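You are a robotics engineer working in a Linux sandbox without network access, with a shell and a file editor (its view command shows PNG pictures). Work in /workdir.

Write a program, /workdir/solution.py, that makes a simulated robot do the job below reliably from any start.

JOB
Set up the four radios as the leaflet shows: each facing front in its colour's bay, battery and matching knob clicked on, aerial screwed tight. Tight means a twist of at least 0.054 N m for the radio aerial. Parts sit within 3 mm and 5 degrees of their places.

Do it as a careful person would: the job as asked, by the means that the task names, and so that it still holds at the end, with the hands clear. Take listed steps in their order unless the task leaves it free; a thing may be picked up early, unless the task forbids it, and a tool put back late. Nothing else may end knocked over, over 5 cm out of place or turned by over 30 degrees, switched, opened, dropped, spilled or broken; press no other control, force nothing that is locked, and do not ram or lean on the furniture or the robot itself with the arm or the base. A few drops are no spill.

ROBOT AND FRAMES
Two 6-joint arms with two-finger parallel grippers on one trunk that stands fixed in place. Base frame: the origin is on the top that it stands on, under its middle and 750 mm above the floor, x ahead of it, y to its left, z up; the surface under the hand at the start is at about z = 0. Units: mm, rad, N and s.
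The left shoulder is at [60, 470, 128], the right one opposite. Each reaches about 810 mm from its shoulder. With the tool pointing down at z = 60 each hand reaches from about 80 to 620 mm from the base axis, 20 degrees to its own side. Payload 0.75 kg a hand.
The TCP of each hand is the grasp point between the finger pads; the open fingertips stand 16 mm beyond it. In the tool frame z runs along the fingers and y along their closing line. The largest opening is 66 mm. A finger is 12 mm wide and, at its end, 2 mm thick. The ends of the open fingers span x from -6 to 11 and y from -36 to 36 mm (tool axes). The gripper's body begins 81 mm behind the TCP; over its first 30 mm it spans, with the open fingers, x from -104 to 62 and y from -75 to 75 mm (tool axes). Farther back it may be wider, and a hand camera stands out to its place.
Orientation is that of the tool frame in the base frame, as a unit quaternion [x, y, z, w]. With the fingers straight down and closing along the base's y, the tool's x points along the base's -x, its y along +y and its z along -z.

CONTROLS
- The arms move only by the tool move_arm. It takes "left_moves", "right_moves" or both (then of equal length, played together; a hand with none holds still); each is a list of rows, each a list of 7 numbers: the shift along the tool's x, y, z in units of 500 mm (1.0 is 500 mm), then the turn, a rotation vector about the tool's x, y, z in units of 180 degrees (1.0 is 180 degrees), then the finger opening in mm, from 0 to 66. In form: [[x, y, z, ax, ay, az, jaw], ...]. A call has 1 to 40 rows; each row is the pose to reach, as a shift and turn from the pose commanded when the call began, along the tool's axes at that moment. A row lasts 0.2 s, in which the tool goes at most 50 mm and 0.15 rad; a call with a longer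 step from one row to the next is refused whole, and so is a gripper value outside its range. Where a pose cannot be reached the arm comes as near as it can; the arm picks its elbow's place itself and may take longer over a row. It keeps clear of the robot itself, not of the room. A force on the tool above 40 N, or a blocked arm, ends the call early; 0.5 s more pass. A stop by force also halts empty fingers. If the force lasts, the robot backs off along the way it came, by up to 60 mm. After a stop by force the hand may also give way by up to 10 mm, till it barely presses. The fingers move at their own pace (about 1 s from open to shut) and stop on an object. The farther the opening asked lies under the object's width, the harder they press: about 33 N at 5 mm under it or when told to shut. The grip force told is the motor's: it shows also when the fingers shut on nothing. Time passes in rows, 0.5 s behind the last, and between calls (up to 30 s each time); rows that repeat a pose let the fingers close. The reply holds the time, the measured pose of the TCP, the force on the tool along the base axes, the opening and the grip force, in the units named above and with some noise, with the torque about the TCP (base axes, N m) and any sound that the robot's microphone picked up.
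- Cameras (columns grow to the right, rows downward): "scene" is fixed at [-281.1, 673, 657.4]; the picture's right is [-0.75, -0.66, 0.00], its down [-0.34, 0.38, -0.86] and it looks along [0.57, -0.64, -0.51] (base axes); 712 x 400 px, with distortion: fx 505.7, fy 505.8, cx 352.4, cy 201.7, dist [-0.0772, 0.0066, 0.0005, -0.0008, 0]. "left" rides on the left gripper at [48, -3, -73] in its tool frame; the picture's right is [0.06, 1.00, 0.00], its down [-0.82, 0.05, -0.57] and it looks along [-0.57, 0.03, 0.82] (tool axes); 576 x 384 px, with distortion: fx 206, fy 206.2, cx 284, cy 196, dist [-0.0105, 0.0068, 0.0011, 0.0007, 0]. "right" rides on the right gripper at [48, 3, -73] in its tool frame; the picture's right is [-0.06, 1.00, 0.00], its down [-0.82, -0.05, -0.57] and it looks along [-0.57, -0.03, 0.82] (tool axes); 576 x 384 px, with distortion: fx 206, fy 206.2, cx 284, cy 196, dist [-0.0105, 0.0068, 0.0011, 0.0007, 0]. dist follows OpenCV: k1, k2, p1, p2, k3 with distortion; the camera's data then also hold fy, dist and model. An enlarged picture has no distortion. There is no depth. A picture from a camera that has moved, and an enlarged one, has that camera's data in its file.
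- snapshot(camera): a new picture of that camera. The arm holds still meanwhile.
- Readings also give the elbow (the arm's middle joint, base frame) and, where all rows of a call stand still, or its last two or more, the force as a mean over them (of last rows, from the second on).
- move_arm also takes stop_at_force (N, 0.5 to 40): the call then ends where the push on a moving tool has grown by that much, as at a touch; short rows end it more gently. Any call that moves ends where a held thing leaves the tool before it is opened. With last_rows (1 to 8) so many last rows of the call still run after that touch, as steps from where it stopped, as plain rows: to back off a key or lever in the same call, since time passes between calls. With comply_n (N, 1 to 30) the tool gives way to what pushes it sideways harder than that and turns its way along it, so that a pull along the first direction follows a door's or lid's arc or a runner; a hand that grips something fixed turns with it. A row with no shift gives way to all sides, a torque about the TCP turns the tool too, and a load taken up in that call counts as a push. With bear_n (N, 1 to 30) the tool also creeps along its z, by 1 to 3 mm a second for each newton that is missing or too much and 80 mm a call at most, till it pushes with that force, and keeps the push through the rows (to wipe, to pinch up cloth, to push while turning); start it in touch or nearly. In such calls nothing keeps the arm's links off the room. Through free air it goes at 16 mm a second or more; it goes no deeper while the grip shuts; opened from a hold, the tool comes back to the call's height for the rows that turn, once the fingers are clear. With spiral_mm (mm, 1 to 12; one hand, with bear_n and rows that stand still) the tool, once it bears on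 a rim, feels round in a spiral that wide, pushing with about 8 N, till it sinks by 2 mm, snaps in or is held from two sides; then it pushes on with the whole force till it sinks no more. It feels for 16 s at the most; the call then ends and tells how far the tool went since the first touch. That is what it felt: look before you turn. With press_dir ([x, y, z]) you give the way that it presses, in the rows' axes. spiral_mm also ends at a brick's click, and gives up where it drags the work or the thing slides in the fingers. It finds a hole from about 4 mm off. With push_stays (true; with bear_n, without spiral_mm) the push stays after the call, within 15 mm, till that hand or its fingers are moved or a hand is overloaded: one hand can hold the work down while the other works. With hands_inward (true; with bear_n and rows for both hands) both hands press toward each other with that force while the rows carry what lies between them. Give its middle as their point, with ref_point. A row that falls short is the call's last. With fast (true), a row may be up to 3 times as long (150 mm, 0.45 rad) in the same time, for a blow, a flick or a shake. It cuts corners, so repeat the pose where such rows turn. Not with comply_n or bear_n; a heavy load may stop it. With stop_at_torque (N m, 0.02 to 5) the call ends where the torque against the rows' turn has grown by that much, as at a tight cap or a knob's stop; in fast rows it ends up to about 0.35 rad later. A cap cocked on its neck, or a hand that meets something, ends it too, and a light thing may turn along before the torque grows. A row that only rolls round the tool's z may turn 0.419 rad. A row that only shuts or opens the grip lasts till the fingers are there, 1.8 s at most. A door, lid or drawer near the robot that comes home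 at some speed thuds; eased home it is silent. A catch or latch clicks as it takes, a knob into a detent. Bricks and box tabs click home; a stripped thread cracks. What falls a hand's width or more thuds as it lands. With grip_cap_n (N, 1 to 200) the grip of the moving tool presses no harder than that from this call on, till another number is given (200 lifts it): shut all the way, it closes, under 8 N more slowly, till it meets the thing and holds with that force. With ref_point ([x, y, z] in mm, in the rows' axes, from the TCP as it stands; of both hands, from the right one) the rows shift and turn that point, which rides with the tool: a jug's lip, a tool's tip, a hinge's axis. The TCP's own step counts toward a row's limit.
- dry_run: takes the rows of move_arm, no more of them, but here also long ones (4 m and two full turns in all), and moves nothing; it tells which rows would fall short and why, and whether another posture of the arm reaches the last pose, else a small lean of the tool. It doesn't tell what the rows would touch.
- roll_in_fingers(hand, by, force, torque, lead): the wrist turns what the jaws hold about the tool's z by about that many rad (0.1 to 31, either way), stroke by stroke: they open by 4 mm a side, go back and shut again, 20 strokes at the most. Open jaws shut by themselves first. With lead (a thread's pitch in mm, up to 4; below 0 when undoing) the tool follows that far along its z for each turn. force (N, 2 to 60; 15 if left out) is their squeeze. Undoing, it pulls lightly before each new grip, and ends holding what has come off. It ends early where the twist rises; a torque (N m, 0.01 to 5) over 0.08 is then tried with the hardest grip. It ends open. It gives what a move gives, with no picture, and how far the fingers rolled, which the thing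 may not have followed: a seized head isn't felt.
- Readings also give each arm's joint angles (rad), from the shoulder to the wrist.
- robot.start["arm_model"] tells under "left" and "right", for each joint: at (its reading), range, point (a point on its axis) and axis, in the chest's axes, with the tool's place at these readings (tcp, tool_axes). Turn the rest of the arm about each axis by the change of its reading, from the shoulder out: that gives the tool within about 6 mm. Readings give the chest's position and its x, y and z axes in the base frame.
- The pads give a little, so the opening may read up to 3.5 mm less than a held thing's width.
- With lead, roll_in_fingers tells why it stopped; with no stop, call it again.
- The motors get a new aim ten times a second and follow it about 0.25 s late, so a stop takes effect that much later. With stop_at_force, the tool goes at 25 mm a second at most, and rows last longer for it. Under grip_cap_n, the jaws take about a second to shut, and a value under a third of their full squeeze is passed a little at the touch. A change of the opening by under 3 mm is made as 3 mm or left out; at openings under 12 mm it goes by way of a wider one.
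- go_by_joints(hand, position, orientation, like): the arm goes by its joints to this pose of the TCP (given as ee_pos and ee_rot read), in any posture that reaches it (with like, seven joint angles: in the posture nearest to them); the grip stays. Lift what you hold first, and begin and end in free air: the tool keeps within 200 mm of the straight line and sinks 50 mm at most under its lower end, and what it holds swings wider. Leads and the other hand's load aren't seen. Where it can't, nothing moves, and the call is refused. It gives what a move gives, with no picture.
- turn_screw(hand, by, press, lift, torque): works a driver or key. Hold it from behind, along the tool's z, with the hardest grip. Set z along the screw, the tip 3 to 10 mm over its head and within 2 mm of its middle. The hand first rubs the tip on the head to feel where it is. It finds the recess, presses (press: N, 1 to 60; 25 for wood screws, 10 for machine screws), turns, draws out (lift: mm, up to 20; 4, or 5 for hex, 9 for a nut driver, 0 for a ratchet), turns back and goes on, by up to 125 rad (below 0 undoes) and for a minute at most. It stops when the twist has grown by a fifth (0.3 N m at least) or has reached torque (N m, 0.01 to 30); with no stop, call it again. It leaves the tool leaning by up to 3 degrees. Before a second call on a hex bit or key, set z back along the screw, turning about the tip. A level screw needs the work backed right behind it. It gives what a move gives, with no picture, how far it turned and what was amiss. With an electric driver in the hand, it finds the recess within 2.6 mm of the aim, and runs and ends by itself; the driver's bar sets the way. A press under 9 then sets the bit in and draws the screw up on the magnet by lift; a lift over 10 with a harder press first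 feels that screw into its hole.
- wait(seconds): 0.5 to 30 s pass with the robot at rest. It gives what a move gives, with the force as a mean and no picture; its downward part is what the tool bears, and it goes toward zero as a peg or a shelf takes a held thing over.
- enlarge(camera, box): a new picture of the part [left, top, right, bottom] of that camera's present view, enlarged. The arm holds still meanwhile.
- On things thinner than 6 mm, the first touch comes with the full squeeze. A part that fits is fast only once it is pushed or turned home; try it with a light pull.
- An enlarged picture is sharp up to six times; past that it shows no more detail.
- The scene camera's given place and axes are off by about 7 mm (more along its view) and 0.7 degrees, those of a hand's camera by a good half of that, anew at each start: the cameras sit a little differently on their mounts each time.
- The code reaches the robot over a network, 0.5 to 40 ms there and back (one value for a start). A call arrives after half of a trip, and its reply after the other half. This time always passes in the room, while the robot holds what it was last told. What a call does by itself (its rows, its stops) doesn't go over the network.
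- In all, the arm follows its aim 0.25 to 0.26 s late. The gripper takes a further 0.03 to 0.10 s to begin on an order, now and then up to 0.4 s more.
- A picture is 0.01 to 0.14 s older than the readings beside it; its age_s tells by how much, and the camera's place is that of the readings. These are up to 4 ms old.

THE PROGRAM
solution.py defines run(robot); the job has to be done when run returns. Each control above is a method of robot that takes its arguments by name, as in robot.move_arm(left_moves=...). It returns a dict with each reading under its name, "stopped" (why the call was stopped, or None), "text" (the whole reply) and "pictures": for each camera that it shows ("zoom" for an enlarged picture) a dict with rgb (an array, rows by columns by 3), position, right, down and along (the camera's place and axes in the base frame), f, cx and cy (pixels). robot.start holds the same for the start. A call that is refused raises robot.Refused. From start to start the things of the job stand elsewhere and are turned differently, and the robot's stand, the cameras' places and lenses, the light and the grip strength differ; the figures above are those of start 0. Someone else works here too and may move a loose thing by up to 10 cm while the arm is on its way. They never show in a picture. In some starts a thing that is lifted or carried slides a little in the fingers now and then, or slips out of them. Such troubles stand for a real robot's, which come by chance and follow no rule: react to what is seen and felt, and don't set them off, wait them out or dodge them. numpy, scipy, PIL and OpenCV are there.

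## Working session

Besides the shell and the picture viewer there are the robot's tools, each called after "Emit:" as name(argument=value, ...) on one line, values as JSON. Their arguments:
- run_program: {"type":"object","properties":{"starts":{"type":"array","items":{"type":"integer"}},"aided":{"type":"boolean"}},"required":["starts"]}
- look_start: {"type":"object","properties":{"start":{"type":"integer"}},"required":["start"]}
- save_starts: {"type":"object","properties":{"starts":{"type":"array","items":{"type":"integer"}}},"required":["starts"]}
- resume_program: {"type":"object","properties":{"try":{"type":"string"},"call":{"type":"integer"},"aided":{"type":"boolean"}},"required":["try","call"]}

Start 0 reads:
time_s: 0.0
left_ee_pos: [396.6, 470.4, 243.2]
left_ee_rot: [0.001, 1.0, -0.001, -0.004]
left_wrist_force: [-0.5, -0.4, -0.5]
left_wrist_torque: [-0.01, -0.01, 0.02]
left_gripper_width: 66.0
left_grasp_force: 0.1
left_joint angles: [-0.003, -0.07, 0.0, 1.602, 0.002, 1.62, -0.005]
left_elbow: [99.1, 470.0, 431.1]
right_ee_pos: [360.9, -358.4, 247.8]
right_ee_rot: [-0.001, 1.0, -0.002, -0.004]
right_wrist_force: [0.4, 0.2, -0.4]
right_wrist_torque: [-0.03, 0.02, -0.02]
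right_gripper_width: 66.0
right_grasp_force: 0.1
right_joint angles: [0.356, -0.12, 0.0, 1.642, -0.002, 1.628, 0.353]
right_elbow: [82.0, -462.1, 433.0]
chest position: [0.0, 0.1, 128.1]
chest axes: [[1.0, -0.0002, 0.0], [0.0002, 1.0, 0.0], [0.0, 0.0, 1.0]]
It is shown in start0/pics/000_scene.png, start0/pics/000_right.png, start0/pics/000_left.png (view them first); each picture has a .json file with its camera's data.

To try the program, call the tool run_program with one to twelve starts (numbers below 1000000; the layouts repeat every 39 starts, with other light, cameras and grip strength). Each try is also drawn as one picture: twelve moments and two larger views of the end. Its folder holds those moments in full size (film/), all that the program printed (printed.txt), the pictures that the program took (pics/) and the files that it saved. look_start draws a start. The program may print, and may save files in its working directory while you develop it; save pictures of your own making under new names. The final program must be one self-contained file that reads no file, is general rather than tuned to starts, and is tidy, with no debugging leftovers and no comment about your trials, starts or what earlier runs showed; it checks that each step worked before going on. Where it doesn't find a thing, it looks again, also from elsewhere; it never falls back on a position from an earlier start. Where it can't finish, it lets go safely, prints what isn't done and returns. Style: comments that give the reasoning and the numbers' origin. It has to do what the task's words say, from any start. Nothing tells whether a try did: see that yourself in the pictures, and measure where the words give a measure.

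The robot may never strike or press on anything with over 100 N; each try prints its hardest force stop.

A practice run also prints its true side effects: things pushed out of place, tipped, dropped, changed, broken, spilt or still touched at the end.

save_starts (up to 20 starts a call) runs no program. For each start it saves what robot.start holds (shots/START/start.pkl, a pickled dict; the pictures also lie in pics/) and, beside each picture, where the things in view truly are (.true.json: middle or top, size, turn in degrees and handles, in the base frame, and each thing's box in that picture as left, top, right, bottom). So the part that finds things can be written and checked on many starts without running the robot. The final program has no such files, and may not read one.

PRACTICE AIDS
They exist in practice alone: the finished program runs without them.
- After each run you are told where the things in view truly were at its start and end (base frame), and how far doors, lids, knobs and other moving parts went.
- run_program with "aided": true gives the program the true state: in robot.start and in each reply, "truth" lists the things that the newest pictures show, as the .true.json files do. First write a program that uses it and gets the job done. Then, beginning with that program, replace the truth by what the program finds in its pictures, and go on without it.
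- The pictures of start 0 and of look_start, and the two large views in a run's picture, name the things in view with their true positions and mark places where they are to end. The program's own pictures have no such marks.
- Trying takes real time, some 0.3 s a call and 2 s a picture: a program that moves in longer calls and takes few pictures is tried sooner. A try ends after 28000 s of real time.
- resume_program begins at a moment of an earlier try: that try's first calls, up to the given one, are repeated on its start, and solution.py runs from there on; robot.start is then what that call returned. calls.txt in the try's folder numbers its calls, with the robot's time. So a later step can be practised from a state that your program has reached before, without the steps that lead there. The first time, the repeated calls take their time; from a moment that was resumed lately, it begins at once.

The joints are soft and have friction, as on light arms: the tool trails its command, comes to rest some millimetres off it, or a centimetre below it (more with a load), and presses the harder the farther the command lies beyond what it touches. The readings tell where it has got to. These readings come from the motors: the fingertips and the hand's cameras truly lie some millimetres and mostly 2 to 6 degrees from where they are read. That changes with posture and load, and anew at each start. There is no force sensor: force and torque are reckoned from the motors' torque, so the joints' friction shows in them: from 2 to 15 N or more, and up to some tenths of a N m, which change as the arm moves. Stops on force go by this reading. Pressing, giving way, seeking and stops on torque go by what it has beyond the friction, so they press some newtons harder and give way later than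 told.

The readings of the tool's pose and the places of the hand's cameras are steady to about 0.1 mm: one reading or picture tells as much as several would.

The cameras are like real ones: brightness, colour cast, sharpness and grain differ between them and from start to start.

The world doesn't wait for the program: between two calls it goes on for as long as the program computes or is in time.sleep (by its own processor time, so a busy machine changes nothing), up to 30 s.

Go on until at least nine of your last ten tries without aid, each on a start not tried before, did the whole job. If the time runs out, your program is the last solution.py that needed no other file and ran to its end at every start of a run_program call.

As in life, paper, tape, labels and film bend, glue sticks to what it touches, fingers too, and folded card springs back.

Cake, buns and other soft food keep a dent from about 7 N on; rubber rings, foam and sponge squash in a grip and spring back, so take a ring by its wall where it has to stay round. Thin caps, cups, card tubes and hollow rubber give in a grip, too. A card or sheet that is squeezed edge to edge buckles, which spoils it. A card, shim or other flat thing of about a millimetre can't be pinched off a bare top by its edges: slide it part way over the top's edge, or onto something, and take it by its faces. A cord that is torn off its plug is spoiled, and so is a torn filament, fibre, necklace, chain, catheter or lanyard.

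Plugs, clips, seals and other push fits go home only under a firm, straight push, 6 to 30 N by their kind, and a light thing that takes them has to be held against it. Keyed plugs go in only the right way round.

```bash
cd /workdir; ls -laR . | head -50; cat start0/pics/*.json; nproc; python3 -c "import cv2, numpy, scipy; print(cv2.__version__, numpy.__version__, scipy.__version__)"
```

```text
.:
total 16
drwxr-xr-x  4 agent agent 4096 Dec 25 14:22 .
drwxr-xr-x 22 root  root  4096 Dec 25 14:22 ..
drwxr-xr-x  2 agent agent 4096 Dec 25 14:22 pics
drwxr-xr-x  3 agent agent 4096 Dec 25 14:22 start0

./pics:
total 8
drwxr-xr-x 2 agent agent 4096 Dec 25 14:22 .
drwxr-xr-x 4 agent agent 4096 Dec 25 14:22 ..

./start0:
total 12
drwxr-xr-x 3 agent agent 4096 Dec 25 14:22 .
drwxr-xr-x 4 agent agent 4096 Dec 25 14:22 ..
drwxr-xr-x 2 agent agent 4096 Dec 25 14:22 pics

./start0/pics:
total 1008
drwxr-xr-x 2 agent agent   4096 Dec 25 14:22 .
drwxr-xr-x 3 agent agent   4096 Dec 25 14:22 ..
-rw-r--r-- 1 agent agent    272 Jan  1  1970 000_left.json
-rw-r--r-- 1 agent agent 277090 Jan  1  1970 000_left.png
-rw-r--r-- 1 agent agent    275 Jan  1  1970 000_right.json
-rw-r--r-- 1 agent agent 315117 Jan  1  1970 000_right.png
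-rw-r--r-- 1 agent agent    275 Jan  1  1970 000_scene.json
-rw-r--r-- 1 agent agent 416978 Jan  1  1970 000_scene.png
{"position": [349.3, 468.3, 316.8], "right": [-0.0581, 0.9983, -0.001], "down": [0.8228, 0.0485, 0.5663], "along": [0.5654, 0.032, -0.8242], "f": 206.0, "cx": 284.0, "cy": 196.0, "fy": 206.2, "dist": [-0.0105, 0.0068, 0.0011, 0.0007, 0], "model": "radial", "age_s": 0.032}{"position": [314.0, -355.1, 321.7], "right": [0.0578, 0.9983, -0.0039], "down": [0.8217, -0.0454, 0.5681], "along": [0.567, -0.0361, -0.8229], "f": 206.0, "cx": 284.0, "cy": 196.0, "fy": 206.2, "dist": [-0.0105, 0.0068, 0.0011, 0.0007, 0], "model": "radial", "age_s": 0.026}{"position": [-281.1, 673.0, 657.4], "right": [-0.7474, -0.6643, 0.0], "down": [-0.342, 0.3848, -0.8573], "along": [0.5695, -0.6408, -0.5148], "f": 505.7, "cx": 352.4, "cy": 201.7, "fy": 505.8, "dist": [-0.0772, 0.0066, 0.0005, -0.0008, 0], "model": "radial", "age_s": 0.045}2
4.12.0 2.3.5 1.16.1
```

View /workdir/start0/pics/000_scene.png

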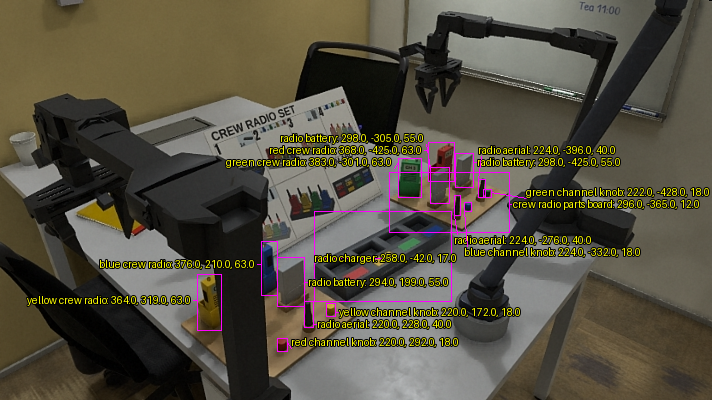

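View /workdir/start0/pics/000_right.png

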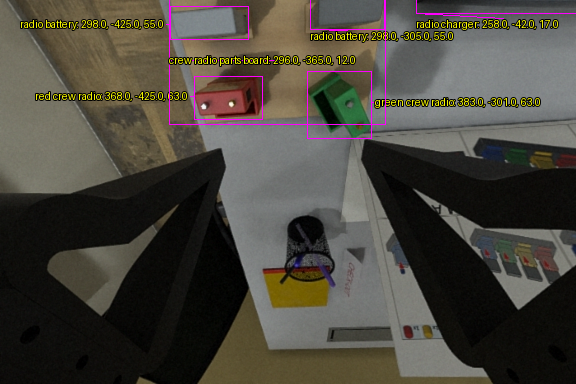

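View /workdir/start0/pics/000_left.png

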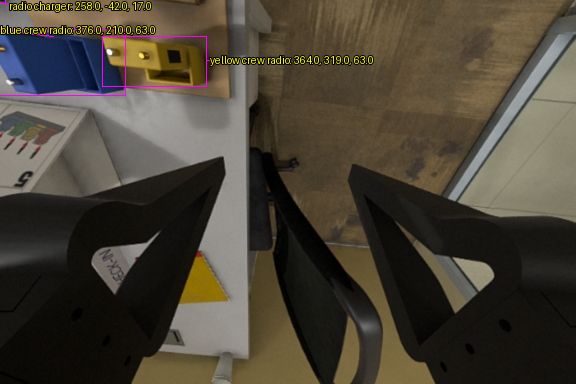

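Emit:
save_starts(starts=[0,1,2,3,4,5,6,7,8,9,10,11,12,13,14,15,16,17,18,19])

```text
shots/0: start.pkl, pics/000_scene.true.json, pics/000_right.true.json, pics/000_left.true.json
shots/1: start.pkl, pics/000_scene.true.json, pics/000_right.true.json, pics/000_left.true.json
shots/2: start.pkl, pics/000_scene.true.json, pics/000_right.true.json, pics/000_left.true.json
shots/3: start.pkl, pics/000_scene.true.json, pics/000_right.true.json, pics/000_left.true.json
shots/4: start.pkl, pics/000_scene.true.json, pics/000_right.true.json, pics/000_left.true.json
shots/5: start.pkl, pics/000_scene.true.json, pics/000_right.true.json, pics/000_left.true.json
shots/6: start.pkl, pics/000_scene.true.json, pics/000_right.true.json, pics/000_left.true.json
shots/7: start.pkl, pics/000_scene.true.json, pics/000_right.true.json, pics/000_left.true.json
shots/8: start.pkl, pics/000_scene.true.json, pics/000_right.true.json, pics/000_left.true.json
shots/9: start.pkl, pics/000_scene.true.json, pics/000_right.true.json, pics/000_left.true.json
shots/10: start.pkl, pics/000_scene.true.json, pics/000_right.true.json, pics/000_left.true.json
shots/11: start.pkl, pics/000_scene.true.json, pics/000_right.true.json, pics/000_left.true.json
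shots/12: start.pkl, pics/000_scene.true.json, pics/000_right.true.json, pics/000_left.true.json
shots/13: start.pkl, pics/000_scene.true.json, pics/000_right.true.json, pics/000_left.true.json
shots/14: start.pkl, pics/000_scene.true.json, pics/000_right.true.json, pics/000_left.true.json
shots/15: start.pkl, pics/000_scene.true.json, pics/000_right.true.json, pics/000_left.true.json
shots/16: start.pkl, pics/000_scene.true.json, pics/000_right.true.json, pics/000_left.true.json
shots/17: start.pkl, pics/000_scene.true.json, pics/000_right.true.json, pics/000_left.true.json
shots/18: start.pkl, pics/000_scene.true.json, pics/000_right.true.json, pics/000_left.true.json
shots/19: start.pkl, pics/000_scene.true.json, pics/000_right.true.json, pics/000_left.true.json
```

Emit:
look_start(start=1)

```text
time_s: 0.0
left_ee_pos: [396.7, 470.4, 281.1]
left_ee_rot: [0.001, 1.0, 0.001, -0.005]
left_wrist_force: [0.2, -0.6, 0.6]
left_wrist_torque: [-0.02, 0.01, 0.01]
left_gripper_width: 66.0
left_grasp_force: 0.1
left_joint angles: [0.0, -0.054, 0.0, 1.457, -0.002, 1.749, -0.003]
left_elbow: [102.9, 470.0, 431.0]
right_ee_pos: [396.9, -413.6, 286.3]
right_ee_rot: [0.0, 1.0, -0.002, -0.006]
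right_wrist_force: [0.5, -0.2, -1.4]
right_wrist_torque: [-0.02, -0.03, -0.01]
right_gripper_width: 66.0
right_grasp_force: 0.1
right_joint angles: [0.168, -0.035, 0.0, 1.417, -0.002, 1.772, 0.164]
right_elbow: [108.0, -461.9, 430.1]
chest position: [-0.3, 0.0, 128.1]
chest axes: [[1.0, -0.0002, 0.0], [0.0002, 1.0, 0.0], [0.0, 0.0, 1.0]]
pictures: runs/002_start1/pics/000_scene.png, runs/002_start1/pics/000_right.png, runs/002_start1/pics/000_left.png
```

```bash
cd /workdir; cat shots/0/pics/000_scene.true.json; echo; cat shots/0/pics/000_right.true.json; echo; python3 -c "
import pickle
d=pickle.load(open('shots/0/start.pkl','rb'))
for k,v in d.items():
    if k=='pictures':
        for kk,vv in v.items(): print(kk,{a:(b if a!='rgb' else b.shape) for a,b in vv.items()})
    else: print(k,v)
"
```

```text
{"time_s": 0.0, "things": [{"name": "radio charger", "centre": [258.0, -42.0, 17.0], "size": [320.0, 100.0, 34.0], "yaw": -96.0, "tilt": 0, "foot_top_z": [0.0, 34.0], "box": [314, 211, 451, 301]}, {"name": "red crew radio", "centre": [368.0, -425.0, 63.0], "size": [56.0, 40.0, 107.0], "yaw": -90.0, "tilt": 0, "foot_top_z": [9.0, 116.0], "box": [428, 142, 454, 181]}, {"name": "yellow crew radio", "centre": [364.0, 319.0, 63.0], "size": [56.0, 40.0, 107.0], "yaw": -90.0, "tilt": 0, "foot_top_z": [9.0, 116.0], "box": [197, 274, 221, 330]}, {"name": "green crew radio", "centre": [383.0, -301.0, 63.0], "size": [56.0, 40.0, 107.0], "yaw": -149.0, "tilt": 0, "foot_top_z": [9.0, 116.0], "box": [398, 158, 421, 197]}, {"name": "blue crew radio", "centre": [376.0, 210.0, 63.0], "size": [56.0, 40.0, 107.0], "yaw": -2.0, "tilt": 0, "foot_top_z": [9.0, 116.0], "box": [261, 241, 277, 295]}, {"name": "radio battery", "centre": [298.0, -425.0, 55.0], "size": [52.0, 17.0, 92.0], "yaw":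 -90.0, "tilt": 0, "foot_top_z": [9.0, 101.0], "box": [455, 153, 473, 187]}, {"name": "red channel knob", "centre": [220.0, 292.0, 18.0], "size": [17.0, 17.0, 17.0], "yaw": -90.0, "tilt": 0, "foot_top_z": [9.0, 26.0], "box": [277, 338, 287, 351]}, {"name": "radio aerial", "centre": [224.0, -396.0, 40.0], "size": [14.0, 14.0, 62.0], "yaw": -90.0, "tilt": 0, "foot_top_z": [9.0, 71.0], "box": [478, 179, 485, 197]}, {"name": "yellow channel knob", "centre": [220.0, 172.0, 18.0], "size": [17.0, 17.0, 17.0], "yaw": -90.0, "tilt": 0, "foot_top_z": [9.0, 26.0], "box": [326, 303, 335, 316]}, {"name": "radio battery", "centre": [298.0, -305.0, 55.0], "size": [52.0, 17.0, 92.0], "yaw": -90.0, "tilt": 0, "foot_top_z": [9.0, 101.0], "box": [430, 167, 449, 203]}, {"name": "green channel knob", "centre": [222.0, -428.0, 18.0], "size": [17.0, 17.0, 17.0], "yaw": -59.0, "tilt": 0, "foot_top_z": [9.0, 26.0], "box": [483, 189, 491, 197]}, {"name": "radio aerial", "centre": [224.0, -276.0, 40.0], "size": [14.0, 14.0, 62.0], "yaw": -90.0, "tilt": 0, "foot_top_z": [9.0, 71.0], "box": [454, 195, 460, 215]}, {"name": "radio battery", "centre": [294.0, 199.0, 55.0], "size": [52.0, 17.0, 92.0], "yaw": -90.0, "tilt": 0, "foot_top_z": [9.0, 101.0], "box": [277, 257, 304, 306]}, {"name": "blue channel knob", "centre": [224.0, -332.0, 18.0], "size": [17.0, 17.0, 17.0], "yaw": -90.0, "tilt": 0, "foot_top_z": [9.0, 26.0], "box": [464, 202, 471, 211]}, {"name": "radio aerial", "centre": [220.0, 228.0, 40.0], "size": [14.0, 14.0, 62.0], "yaw": -90.0, "tilt": 0, "foot_top_z": [9.0, 71.0], "box": [304, 301, 313, 327]}, {"name": "crew radio parts board", "centre": [296.0, -365.0, 12.0], "size": [240.0, 220.0, 23.0], "yaw": -90.0, "tilt": 0, "foot_top_z": [0.0, 23.0], "box": [389, 172, 509, 232]}]}
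{"time_s": 0.0, "things": [{"name": "radio charger", "centre": [258.0, -42.0, 17.0], "size": [320.0, 100.0, 34.0], "yaw": -96.0, "tilt": 0, "foot_top_z": [0.0, 34.0], "box": [416, -8, 591, 13]}, {"name": "red crew radio", "centre": [368.0, -425.0, 63.0], "size": [56.0, 40.0, 107.0], "yaw": -90.0, "tilt": 0, "foot_top_z": [9.0, 116.0], "box": [194, 76, 262, 119]}, {"name": "yellow crew radio", "centre": [364.0, 319.0, 63.0], "size": [56.0, 40.0, 107.0], "yaw": -90.0, "tilt": 0, "foot_top_z": [9.0, 116.0]}, {"name": "green crew radio", "centre": [383.0, -301.0, 63.0], "size": [56.0, 40.0, 107.0], "yaw": -149.0, "tilt": 0, "foot_top_z": [9.0, 116.0], "box": [307, 71, 371, 138]}, {"name": "blue crew radio", "centre": [376.0, 210.0, 63.0], "size": [56.0, 40.0, 107.0], "yaw": -2.0, "tilt": 0, "foot_top_z": [9.0, 116.0]}, {"name": "radio battery", "centre": [298.0, -425.0, 55.0], "size": [52.0, 17.0, 92.0], "yaw": -90.0, "tilt": 0, "foot_top_z": [9.0, 101.0], "box": [170, 6, 248, 39]}, {"name": "red channel knob", "centre": [220.0, 292.0, 18.0], "size": [17.0, 17.0, 17.0], "yaw": -90.0, "tilt": 0, "foot_top_z": [9.0, 26.0]}, {"name": "radio aerial", "centre": [224.0, -396.0, 40.0], "size": [14.0, 14.0, 62.0], "yaw": -90.0, "tilt": 0, "foot_top_z": [9.0, 71.0]}, {"name": "yellow channel knob", "centre": [220.0, 172.0, 18.0], "size": [17.0, 17.0, 17.0], "yaw": -90.0, "tilt": 0, "foot_top_z": [9.0, 26.0]}, {"name": "radio battery", "centre": [298.0, -305.0, 55.0], "size": [52.0, 17.0, 92.0], "yaw": -90.0, "tilt": 0, "foot_top_z": [9.0, 101.0], "box": [310, -1, 384, 29]}, {"name": "green channel knob", "centre": [222.0, -428.0, 18.0], "size": [17.0, 17.0, 17.0], "yaw": -59.0, "tilt": 0, "foot_top_z": [9.0, 26.0]}, {"name": "radio aerial", "centre": [224.0, -276.0, 40.0], "size": [14.0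, 14.0, 62.0], "yaw": -90.0, "tilt": 0, "foot_top_z": [9.0, 71.0]}, {"name": "radio battery", "centre": [294.0, 199.0, 55.0], "size": [52.0, 17.0, 92.0], "yaw": -90.0, "tilt": 0, "foot_top_z": [9.0, 101.0]}, {"name": "blue channel knob", "centre": [224.0, -332.0, 18.0], "size": [17.0, 17.0, 17.0], "yaw": -90.0, "tilt": 0, "foot_top_z": [9.0, 26.0]}, {"name": "radio aerial", "centre": [220.0, 228.0, 40.0], "size": [14.0, 14.0, 62.0], "yaw": -90.0, "tilt": 0, "foot_top_z": [9.0, 71.0]}, {"name": "crew radio parts board", "centre": [296.0, -365.0, 12.0], "size": [240.0, 220.0, 23.0], "yaw": -90.0, "tilt": 0, "foot_top_z": [0.0, 23.0], "box": [169, -1, 385, 124]}]}
stopped None
text time_s: 0.0
left_ee_pos: [396.6, 470.4, 243.2]
left_ee_rot: [0.001, 1.0, -0.001, -0.004]
left_wrist_force: [-0.5, -0.4, -0.5]
left_wrist_torque: [-0.01, -0.01, 0.02]
left_gripper_width: 66.0
left_grasp_force: 0.1
left_joint angles: [-0.003, -0.07, 0.0, 1.602, 0.002, 1.62, -0.005]
left_elbow: [99.1, 470.0, 431.1]
right_ee_pos: [360.9, -358.4, 247.8]
right_ee_rot: [-0.001, 1.0, -0.002, -0.004]
right_wrist_force: [0.4, 0.2, -0.4]
right_wrist_torque: [-0.03, 0.02, -0.02]
right_gripper_width: 66.0
right_grasp_force: 0.1
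right_joint angles: [0.356, -0.12, 0.0, 1.642, -0.002, 1.628, 0.353]
right_elbow: [82.0, -462.1, 433.0]
chest position: [0.0, 0.1, 128.1]
chest axes: [[1.0, -0.0002, 0.0], [0.0002, 1.0, 0.0], [0.0, 0.0, 1.0]]
time_s 0.0
left_ee_pos [396.6, 470.4, 243.2]
left_ee_rot [0.001, 1.0, -0.001, -0.004]
left_wrist_force [-0.5, -0.4, -0.5]
left_wrist_torque [-0.01, -0.01, 0.02]
left_gripper_width 66.0
left_grasp_force 0.1
left_joint angles [-0.003, -0.07, 0.0, 1.602, 0.002, 1.62, -0.005]
left_elbow [99.1, 470.0, 431.1]
right_ee_pos [360.9, -358.4, 247.8]
right_ee_rot [-0.001, 1.0, -0.002, -0.004]
right_wrist_force [0.4, 0.2, -0.4]
right_wrist_torque [-0.03, 0.02, -0.02]
right_gripper_width 66.0
right_grasp_force 0.1
right_joint angles [0.356, -0.12, 0.0, 1.642, -0.002, 1.628, 0.353]
right_elbow [82.0, -462.1, 433.0]
chest position [0.0, 0.1, 128.1]
chest axes [[1.0, -0.0002, 0.0], [0.0002, 1.0, 0.0], [0.0, 0.0, 1.0]]
scene {'position': array([-281.1,  673. ,  657.4]), 'right': array([-0.7474, -0.6643,  0.    ]), 'down': array([-0.342 ,  0.3848, -0.8573]), 'along': array([ 0.5695, -0.6408, -0.5148]), 'f': 505.7, 'cx': 352.4, 'cy': 201.7, 'fy': 505.8, 'dist': array([-0.0772,  0.0066,  0.0005, -0.0008,  0.    ]), 'model': 'radial', 'age_s': 0.045, 'rgb': (400, 712, 3)}
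right {'position': array([ 314. , -355.1,  321.7]), 'right': array([ 0.0578,  0.9983, -0.0039]), 'down': array([ 0.8217, -0.0454,  0.5681]), 'along': array([ 0.567 , -0.0361, -0.8229]), 'f': 206.0, 'cx': 284.0, 'cy': 196.0, 'fy': 206.2, 'dist': array([-0.0105,  0.0068,  0.0011,  0.0007,  0.    ]), 'model': 'radial', 'age_s': 0.026, 'rgb': (384, 576, 3)}
left {'position': array([349.3, 468.3, 316.8]), 'right': array([-0.0581,  0.9983, -0.001 ]), 'down': array([0.8228, 0.0485, 0.5663]), 'along': array([ 0.5654,  0.032 , -0.8242]), 'f': 206.0, 'cx': 284.0, 'cy': 196.0, 'fy': 206.2, 'dist': array([-0.0105,  0.0068,  0.0011,  0.0007,  0.    ]), 'model': 'radial', 'age_s': 0.032, 'rgb': (384, 576, 3)}
arm_model {'left': {'at': [-0.00297, -0.06946, 0.0, 1.60186, 0.00262, 1.61897, -0.00471], 'range': [[-3.05433, 3.05433], [-1.81514, 1.22173], [0.0, 0.0], [0.03491, 3.10669], [-3.05433, 3.05433], [-1.8326, 2.19911], [-3.05433, 3.05433]], 'point': [[60.0, 470.0, -48.0], [60.0, 470.0, 0.0], [60.0, 470.0, 0.0], [98.6, 470.1, 303.4], [298.4, 470.7, 311.1], [398.4, 471.0, 314.9], [397.3, 470.7, 210.2]], 'axis': [[0.0, 0.0, -1.0], [-0.0029, 1.0, 0.0], [0.0, 0.0, 0.0], [-0.0029, 1.0, 0.0], [-0.9993, -0.0029, -0.0383], [-0.0028, 1.0, -0.0025], [0.0098, 0.0026, 0.9999]], 'slides': [False, False, False, False, False, False, False], 'tcp': [396.5, 470.5, 115.2], 'tool_axes': [[-1.0, 0.0011, 0.009], [0.0011, 1.0, -0.0026], [-0.009, -0.0026, -1.0]]}, 'right': {'at': [0.35605, -0.1199, 0.0, 1.64235, -0.00122, 1.62822, 0.35291], 'range': [[-3.05433, 3.05433], [-1.81514, 1.22173], [0.0, 0.0], [0.03491, 3.10669], [-3.05433, 3.05433], [-1.8326, 2.19911], [-3.05433, 3.05433]], 'point': [[60.0, -470.0, -48.0], [60.0, -470.0, 0.0], [60.0, -470.0, 0.0], [81.8, -461.9, 305.0], [269.0, -392.3, 314.7], [362.6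, -357.5, 319.5], [361.8, -357.9, 214.8]], 'axis': [[0.0, 0.0, 1.0], [-0.3485, 0.9373, 0.0], [0.0, 0.0, 0.0], [-0.3485, 0.9373, 0.0], [0.9362, 0.3481, 0.0484], [-0.3485, 0.9373, -0.0013], [-0.008, -0.0043, -1.0]], 'slides': [False, False, False, False, False, False, False], 'tcp': [361.1, -358.3, 119.8], 'tool_axes': [[-1.0, -0.0023, 0.0072], [-0.0023, 1.0, -0.0043], [-0.0072, -0.0043, -1.0]]}}
```

View /workdir/runs/002_start1/pics/000_scene.png

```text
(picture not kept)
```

```bash
cd /workdir; python3 -c "
import json,pickle
for s in range(20):
    d=pickle.load(open(f'shots/{s}/start.pkl','rb'))
    print('=== start',s,'scene',d['pictures']['scene']['position'],d['pictures']['scene']['f'],d['pictures']['left']['f'],'L',d['left_ee_pos'],'R',d['right_ee_pos'], d['chest position'])
    seen=set()
    T=[]
    for c in ['scene','left','right']:
        for t in json.load(open(f'shots/{s}/pics/000_{c}.true.json'))['things']:
            k=(t['name'],tuple(t['centre']))
            if k in seen: continue
            seen.add(k); T.append(t)
    T.sort(key=lambda t:(t['name'].split()[-1],t['centre'][1]))
    print('; '.join(f\"{t['name'].replace('crew ','').replace('channel ','').replace('radio ','')} {int(t['centre'][0])},{int(t['centre'][1])},{int(t['centre'][2])} y{int(t['yaw'])}\"+(f' tilt{t[\"tilt\"]}' if t['tilt'] else '') for t in T))
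"
python3 -c "
from PIL import Image
for g in range(0,20,6):
    ims=[Image.open(f'/workdir/shots/{s}/pics/000_scene.png') for s in range(g,min(g+6,20))]
    W=Image.new('RGB',(712*2,400*3))
    for i,im in enumerate(ims): W.paste(im,((i%2)*712,(i//2)*400))
    W.save(f'/workdir/pics/scenes_{g}.png')
"
```

```text
=== start 0 scene [-281.1  673.   657.4] 505.7 206.0 L [396.6, 470.4, 243.2] R [360.9, -358.4, 247.8] [0.0, 0.1, 128.1]
aerial 224,-396,40 y-90; aerial 224,-276,40 y-90; aerial 220,228,40 y-90; battery 298,-425,55 y-90; battery 298,-305,55 y-90; battery 294,199,55 y-90; parts board 296,-365,12 y-90; charger 258,-42,17 y-96; green knob 222,-428,18 y-59; blue knob 224,-332,18 y-90; yellow knob 220,172,18 y-90; red knob 220,292,18 y-90; red radio 368,-425,63 y-90; green radio 383,-301,63 y-149; blue radio 376,210,63 y-2; yellow radio 364,319,63 y-90
=== start 1 scene [ -648.8 -1134.2  1144.7] 505.7 206.0 L [396.7, 470.4, 281.1] R [396.9, -413.6, 286.3] [-0.3, 0.0, 128.1]
aerial 223,-394,40 y-90; aerial 215,223,40 y-88; aerial 212,343,40 y-88; battery 297,-422,55 y-90; battery 297,-302,55 y-90; battery 290,197,55 y-88; battery 286,317,55 y-88; pen cap 619,-353,102 y27 tilt34; charger 240,-57,17 y-97; green knob 223,-450,18 y-90; yellow knob 217,167,18 y-88; red knob 219,300,18 y28; red radio 367,-422,63 y-90; green radio 367,-302,63 y-90; blue radio 360,200,63 y-88; yellow radio 356,320,63 y-88
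=== start 2 scene [ -583.4 -1184.2  1107.2] 505.7 206.0 L [289.0, 32.1, 258.7] R [340.5, -355.4, 320.7] [0.0, -0.2, 128.0]
aerial 223,-394,40 y-90; aerial 188,232,40 y-94; aerial 196,352,40 y-94; battery 297,-422,55 y-90; battery 297,-302,55 y-90; battery 259,199,55 y-94; battery 267,319,55 y-94; charger 246,-14,17 y-11; green knob 241,-458,18 y115; blue knob 227,-344,18 y37; yellow knob 184,176,18 y-94; red knob 192,296,18 y-94; red radio 367,-422,63 y-90; green radio 350,-299,63 y12; blue radio 329,194,63 y-94; yellow radio 343,304,63 y0
=== start 3 scene [-222.2  500.1  813.7] 493.2 206.0 L [349.8, 60.3, 219.4] R [366.1, -202.1, 222.1] [-0.0, 0.1, 128.0]
aerial 211,-334,40 y-94; aerial 219,-214,40 y-94; aerial 223,280,40 y-90; battery 283,-367,55 y-94; battery 290,-247,55 y-94; battery 297,252,55 y-90; battery 297,372,55 y-90; charger 303,9,17 y-90; green knob 207,-390,18 y-94; blue knob 215,-270,18 y-94; yellow knob 223,224,18 y-90; red knob 228,328,18 y12; red radio 343,-384,63 y-20; green radio 335,-249,63 y81; blue radio 352,232,63 y163; yellow radio 367,372,63 y-90
=== start 4 scene [-441.2 1141.4 1195.3] 505.7 206.0 L [352.8, 36.1, 221.8] R [281.4, -215.6, 305.6] [-0.2, 0.1, 128.0]
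aerial 223,-344,40 y-90; aerial 223,-224,40 y-90; aerial 228,393,40 y-87; battery 297,-372,55 y-90; battery 297,-252,55 y-90; battery 309,248,55 y-87; battery 303,368,55 y-87; charger 260,-6,17 y-109; green knob 223,-400,18 y-90; blue knob 223,-280,18 y-90; yellow knob 251,218,18 y-118; red knob 231,337,18 y-87; red radio 367,-372,63 y-90; green radio 367,-252,63 y-90; blue radio 379,251,63 y-87; yellow radio 374,371,63 y-87
=== start 5 scene [-380.6  794.2  962.2] 505.7 206.0 L [338.0, 107.4, 221.9] R [360.8, -211.1, 222.8] [0.0, 0.3, 128.0]
aerial 223,-344,40 y-90; aerial 223,-224,40 y-90; aerial 223,400,40 y-90; battery 297,-372,55 y-90; battery 297,-252,55 y-90; battery 297,252,55 y-90; battery 297,372,55 y-90; charger 270,2,17 y-114; green knob 223,-400,18 y-90; blue knob 223,-280,18 y-90; yellow knob 223,224,18 y-90; red knob 235,370,18 y-173; red radio 351,-381,63 y56; green radio 352,-251,63 y-128; blue radio 380,271,63 y-36; yellow radio 354,369,63 y129
=== start 6 scene [ -67.3   89.5 1049. ] 458.9 206.0 L [371.1, 192.9, 222.1] R [364.9, -205.7, 223.1] [-0.0, -0.0, 128.0]
aerial 226,-292,40 y-91; aerial 229,-172,40 y-91; aerial 208,441,40 y-88; battery 299,-322,55 y-91; battery 302,-202,55 y-91; battery 287,296,55 y-88; battery 283,416,55 y-88; charger 234,45,17 y-32; green knob 225,-348,18 y-91; blue knob 235,-209,18 y-2; yellow knob 205,275,18 y19; red knob 210,385,18 y-88; red radio 355,-311,63 y73; green radio 372,-204,63 y-91; blue radio 358,299,63 y-88; yellow radio 353,408,63 y2
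=== start 7 scene [-253.7   81.3 1359.8] 505.7 206.0 L [349.5, 61.1, 220.6] R [359.8, -213.6, 223.1] [-0.0, -0.0, 128.1]
aerial 223,-344,40 y-90; aerial 223,-224,40 y-90; aerial 223,400,40 y-90; battery 297,-372,55 y-90; battery 297,-252,55 y-90; battery 297,252,55 y-90; battery 297,372,55 y-90; charger 258,0,17 y97; green knob 223,-400,18 y-90; blue knob 223,-280,18 y-90; yellow knob 223,224,18 y-90; red knob 223,344,18 y-90; red radio 367,-372,63 y-90; green radio 367,-252,63 y-90; blue radio 367,252,63 y-90; yellow radio 367,372,63 y-90
=== start 8 scene [-313.4 -486.3  751.2] 506.9 206.0 L [289.8, 13.6, 220.7] R [311.8, -279.4, 331.3] [-0.1, 0.1, 128.0]
aerial 239,-345,40 y-90; aerial 238,-225,40 y-90; aerial 223,400,40 y-90; battery 312,-373,55 y-90; battery 312,-253,55 y-90; battery 297,252,55 y-90; battery 297,372,55 y-90; charger 231,-46,17 y167; green knob 239,-401,18 y-90; blue knob 238,-281,18 y-90; yellow knob 207,208,18 y-40; red knob 223,344,18 y-90; red radio 383,-373,63 y-90; green radio 382,-253,63 y-90; blue radio 367,252,63 y-90; yellow radio 367,372,63 y-90
=== start 9 scene [ -599.5 -1113.7  1190.4] 505.7 206.0 L [395.9, 470.6, 204.6] R [284.3, -307.7, 335.5] [-0.1, -0.0, 128.1]
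aerial 223,-394,40 y-90; aerial 223,-274,40 y-90; aerial 223,350,40 y-90; battery 297,-422,55 y-90; battery 297,-302,55 y-90; battery 297,202,55 y-90; battery 297,322,55 y-90; charger 255,-67,17 y-90; green knob 223,-450,18 y-90; blue knob 223,-330,18 y-90; yellow knob 228,159,18 y-2; red knob 223,294,18 y-90; red radio 367,-422,63 y-90; green radio 367,-302,63 y-90; blue radio 361,194,63 y-4; yellow radio 367,322,63 y-90
=== start 10 scene [-618.8 1185.1 1052.5] 505.7 206.0 L [328.0, 135.0, 260.9] R [321.6, -148.3, 223.4] [0.1, 0.1, 127.9]
aerial 228,-287,40 y-88; aerial 223,-167,40 y-88; aerial 206,442,40 y-90; battery 303,-312,55 y-88; battery 298,-192,55 y-88; battery 281,294,55 y-90; battery 280,414,55 y-90; charger 240,63,17 y155; green knob 230,-343,18 y-88; blue knob 242,-204,18 y177; yellow knob 208,266,18 y-90; red knob 207,386,18 y-90; red radio 373,-309,63 y-88; green radio 368,-189,63 y-88; blue radio 336,304,63 y-69; yellow radio 351,415,63 y-90
=== start 11 scene [-109.9  522.6  929.7] 462.2 206.0 L [396.6, 470.9, 278.9] R [313.7, -277.1, 283.6] [0.2, -0.1, 128.0]
aerial 208,-385,40 y-91; aerial 211,-265,40 y-91; aerial 223,230,40 y-90; battery 281,-415,55 y-91; battery 284,-295,55 y-91; battery 297,202,55 y-90; battery 297,322,55 y-90; charger 242,-51,17 y90; green knob 217,-423,18 y164; blue knob 210,-321,18 y-91; yellow knob 223,174,18 y-90; red knob 223,294,18 y-90; red radio 352,-417,63 y-91; green radio 359,-320,63 y172; blue radio 367,202,63 y-90; yellow radio 367,322,63 y-90
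=== start 12 scene [-197.   519.9  807.2] 441.8 206.0 L [348.1, 68.6, 222.0] R [366.3, -200.3, 222.8] [0.1, -0.1, 128.0]
aerial 210,-336,40 y-91; aerial 212,-216,40 y-91; aerial 223,280,40 y-90; aerial 223,400,40 y-90; battery 283,-365,55 y-91; battery 285,-245,55 y-91; battery 297,252,55 y-90; battery 297,372,55 y-90; charger 238,22,17 y180; green knob 215,-373,18 y149; yellow knob 223,224,18 y-90; red knob 208,333,18 y116; red radio 354,-366,63 y-91; green radio 355,-246,63 y-91; blue radio 377,242,63 y7; yellow radio 367,372,63 y-90
=== start 13 scene [-227.8  572.5  805.8] 476.7 206.0 L [320.5, 151.7, 223.0] R [323.1, -145.6, 222.8] [-0.2, -0.1, 127.8]
aerial 189,-286,40 y-93; aerial 195,-167,40 y-93; aerial 223,450,40 y-90; battery 261,-318,55 y-93; battery 267,-198,55 y-93; battery 297,302,55 y-90; battery 297,422,55 y-90; charger 237,70,17 y27; green knob 177,-321,18 y-153; blue knob 192,-223,18 y-93; yellow knob 223,274,18 y-90; red knob 209,377,18 y-55; red radio 332,-302,63 y120; green radio 337,-202,63 y-93; blue radio 383,320,63 y-33; yellow radio 383,412,63 y-153
=== start 14 scene [-363.1 1025.9 1363.1] 505.7 206.0 L [341.7, 93.3, 221.4] R [347.5, -233.2, 247.0] [0.0, 0.0, 127.9]
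aerial 221,-341,40 y-92; aerial 224,-221,40 y-92; aerial 223,400,40 y-90; battery 294,-371,55 y-92; battery 297,-251,55 y-92; battery 297,252,55 y-90; battery 297,372,55 y-90; parts board 294,-311,12 y-92; parts board 295,312,12 y-90; charger 249,-10,17 y161; red knob 223,344,18 y-90; leaflet 534,4,133 y-90; red radio 364,-373,63 y-92; green radio 368,-253,63 y-92; blue radio 367,252,63 y-90; yellow radio 367,372,63 y-90
=== start 15 scene [-260.5  590.6 1186.2] 505.7 206.0 L [343.7, 86.3, 221.1] R [357.0, -218.0, 223.2] [0.0, 0.0, 128.0]
aerial 223,-344,40 y-90; aerial 223,-224,40 y-90; aerial 206,279,40 y-91; aerial 209,399,40 y-91; battery 297,-372,55 y-90; battery 297,-252,55 y-90; battery 279,249,55 y-91; battery 282,369,55 y-91; charger 203,-6,17 y126; green knob 239,-409,18 y84; yellow knob 205,223,18 y-91; leaflet 531,-6,133 y-91; red radio 367,-372,63 y-90; green radio 352,-271,63 y-116; blue radio 349,247,63 y-91; yellow radio 352,367,63 y-91
=== start 16 scene [-270.3 -556.8  713. ] 493.0 206.0 L [338.9, 103.7, 221.2] R [277.9, -219.8, 308.6] [0.2, 0.1, 127.9]
aerial 223,-344,40 y-90; aerial 223,-224,40 y-90; aerial 223,400,40 y-90; battery 297,-372,55 y-90; battery 297,-252,55 y-90; battery 297,252,55 y-90; battery 297,372,55 y-90; charger 293,-9,17 y-93; green knob 223,-400,18 y-90; blue knob 223,-280,18 y-90; yellow knob 223,224,18 y-90; red knob 223,344,18 y-90; red radio 367,-372,63 y-90; green radio 367,-252,63 y-90; blue radio 367,252,63 y-90; yellow radio 367,372,63 y-90
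=== start 17 scene [-438.2 1044.2 1363.4] 505.7 206.0 L [311.4, 169.7, 273.2] R [334.9, -115.7, 221.7] [-0.1, -0.0, 127.9]
aerial 183,-274,40 y-97; aerial 197,-155,40 y-97; aerial 236,327,40 y-88; aerial 232,447,40 y-88; battery 253,-311,55 y-97; battery 267,-191,55 y-97; battery 311,301,55 y-88; battery 307,421,55 y-88; charger 245,60,17 y-143; blue knob 190,-211,18 y-97; yellow knob 250,252,18 y44; red knob 234,391,18 y-88; red radio 322,-319,63 y-97; green radio 336,-199,63 y-97; blue radio 381,303,63 y-88; yellow radio 377,423,63 y-88
=== start 18 scene [-329.7  525.4  697.5] 505.7 206.0 L [341.4, 96.0, 221.3] R [289.3, -204.6, 288.3] [-0.1, 0.0, 128.0]
aerial 223,-344,40 y-90; aerial 223,-224,40 y-90; aerial 223,280,40 y-90; battery 297,-372,55 y-90; battery 297,-252,55 y-90; battery 297,252,55 y-90; battery 297,372,55 y-90; charger 295,8,17 y76; green knob 220,-378,18 y-111; blue knob 223,-280,18 y-90; yellow knob 223,224,18 y-90; red knob 223,344,18 y-90; red radio 365,-386,63 y-39; green radio 368,-267,63 y-98; blue radio 367,252,63 y-90; yellow radio 367,372,63 y-90
=== start 19 scene [-164.9  581.1 1214. ] 505.7 206.0 L [353.4, 32.1, 219.4] R [285.9, -305.6, 337.6] [0.0, 0.1, 127.9]
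aerial 228,-388,40 y-89; aerial 226,-268,40 y-89; aerial 223,350,40 y-90; battery 302,-415,55 y-89; battery 301,-295,55 y-89; battery 297,202,55 y-90; battery 297,322,55 y-90; charger 248,-51,17 y-80; green knob 229,-444,18 y-89; blue knob 227,-324,18 y-89; yellow knob 223,174,18 y-90; red knob 223,294,18 y-90; red radio 373,-414,63 y-89; green radio 363,-289,63 y26; blue radio 367,202,63 y-90; yellow radio 352,310,63 y148
```

View /workdir/pics/scenes_0.png

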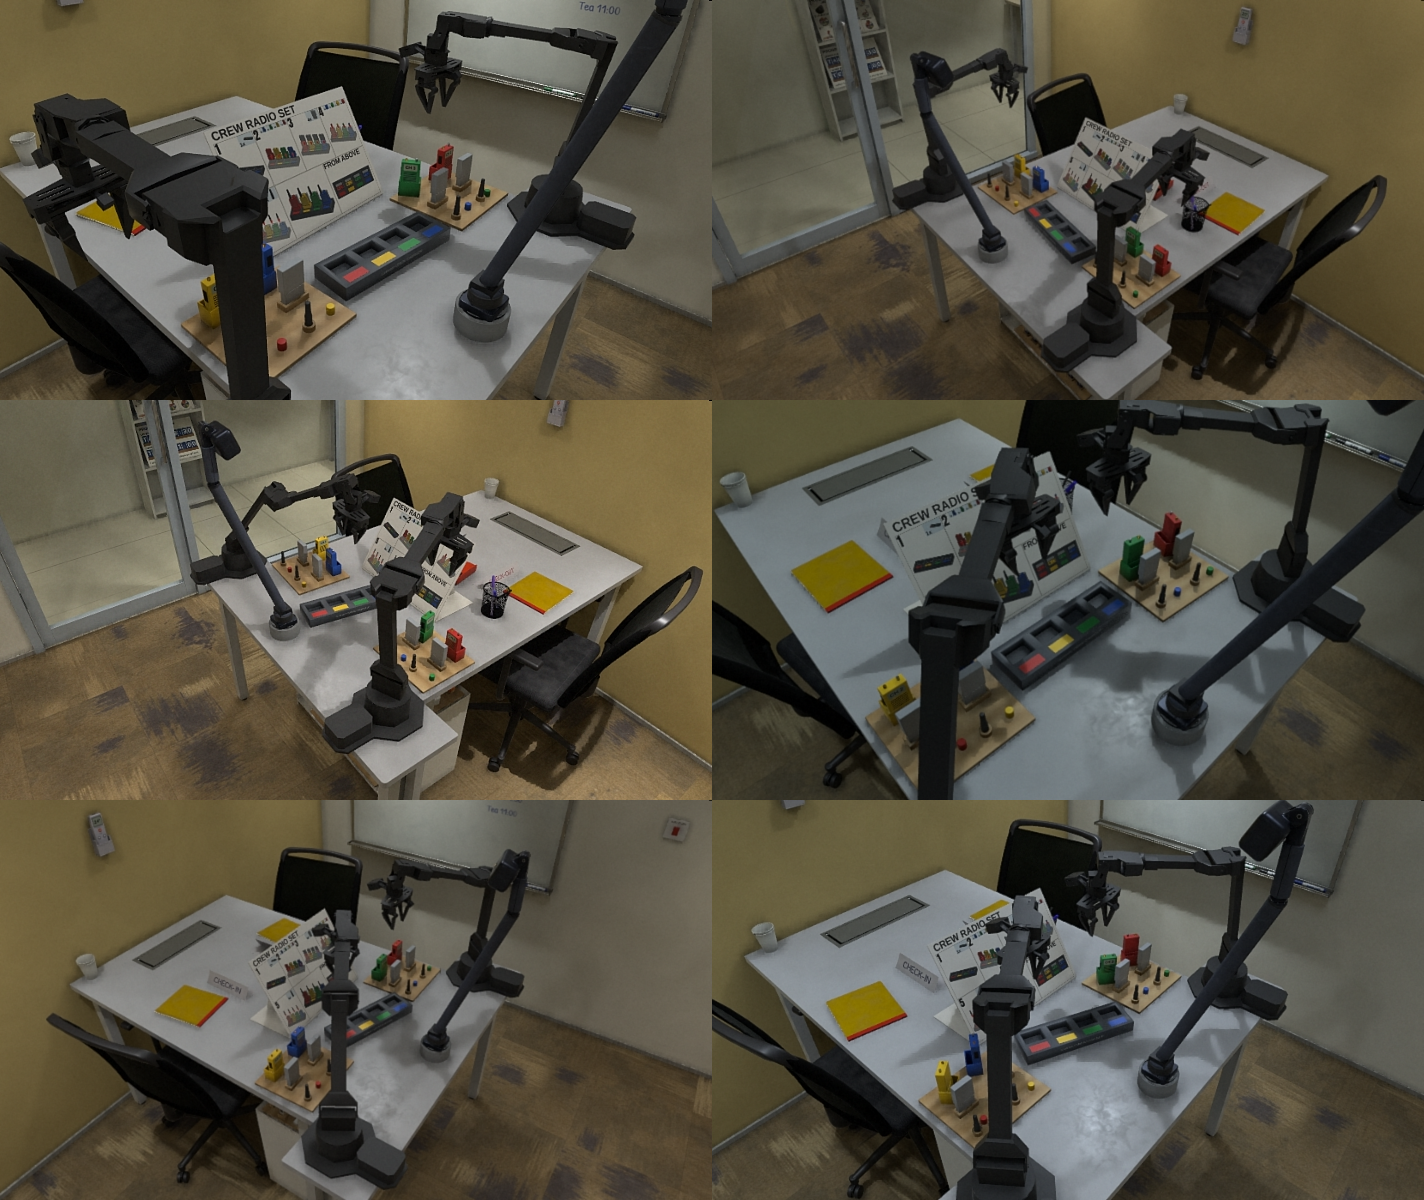

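View /workdir/pics/scenes_6.png

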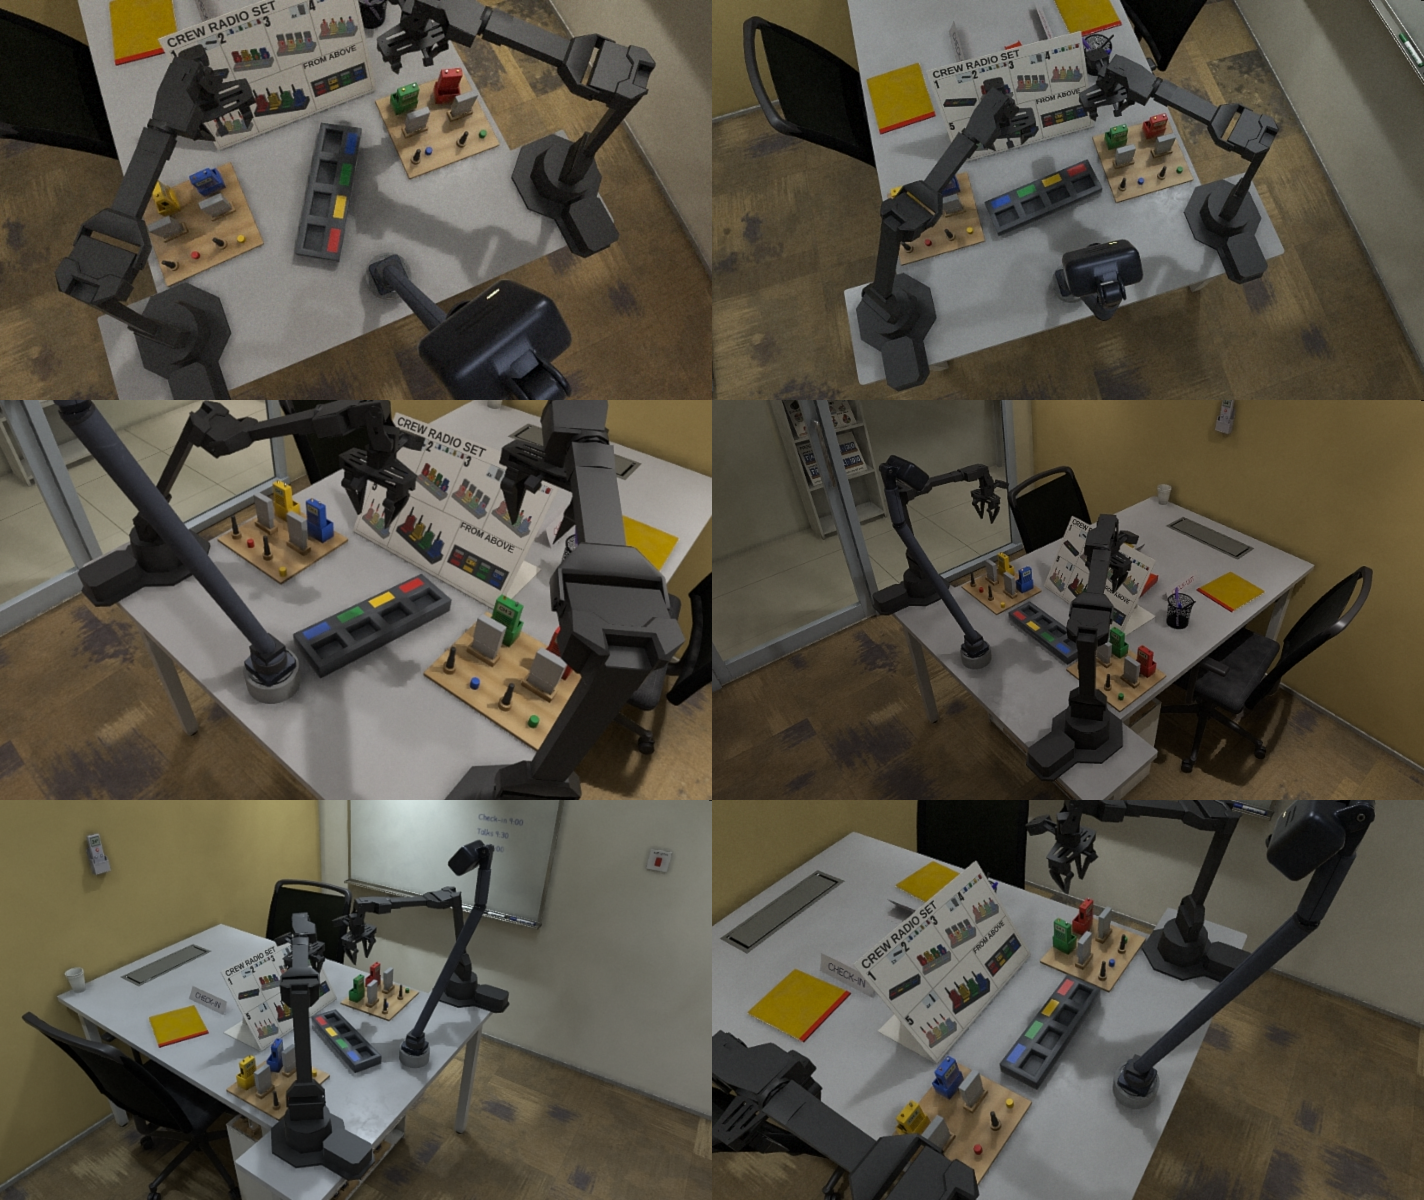

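```bash
cd /workdir; cat > solution.py <<'EOF'
import numpy as np
from scipy.spatial.transform import Rotation as Rot
def run(robot):
    s=robot.start
    print(s['text'])
    for box in ([200,80,390,250],[205,95,300,170],[280,85,370,160],[250,160,390,250],[300,200,460,310],[380,130,520,240],[180,230,370,380]):
        r=robot.enlarge(camera='scene',box=box)
        print(r['text'])
        print({k:(v if k!='rgb' else v.shape) for k,v in r['pictures']['zoom'].items()})
    r=robot.enlarge(camera='right',box=[180,50,280,130])
    r=robot.enlarge(camera='right',box=[290,50,390,150])
    r=robot.enlarge(camera='left',box=[0,20,220,110])
    r=robot.move_arm(right_moves=[[0.02*i,0,0,0,0,0,66] for i in range(1,11)])
    print(r['text']); print(r.keys()); print(r['pictures'].keys())
    r=robot.snapshot(camera='right')
    print(r['text']); print(r.keys()); print(r['pictures'].keys())
    print([m for m in dir(robot)])
EOF
```

```text
(no output)
```

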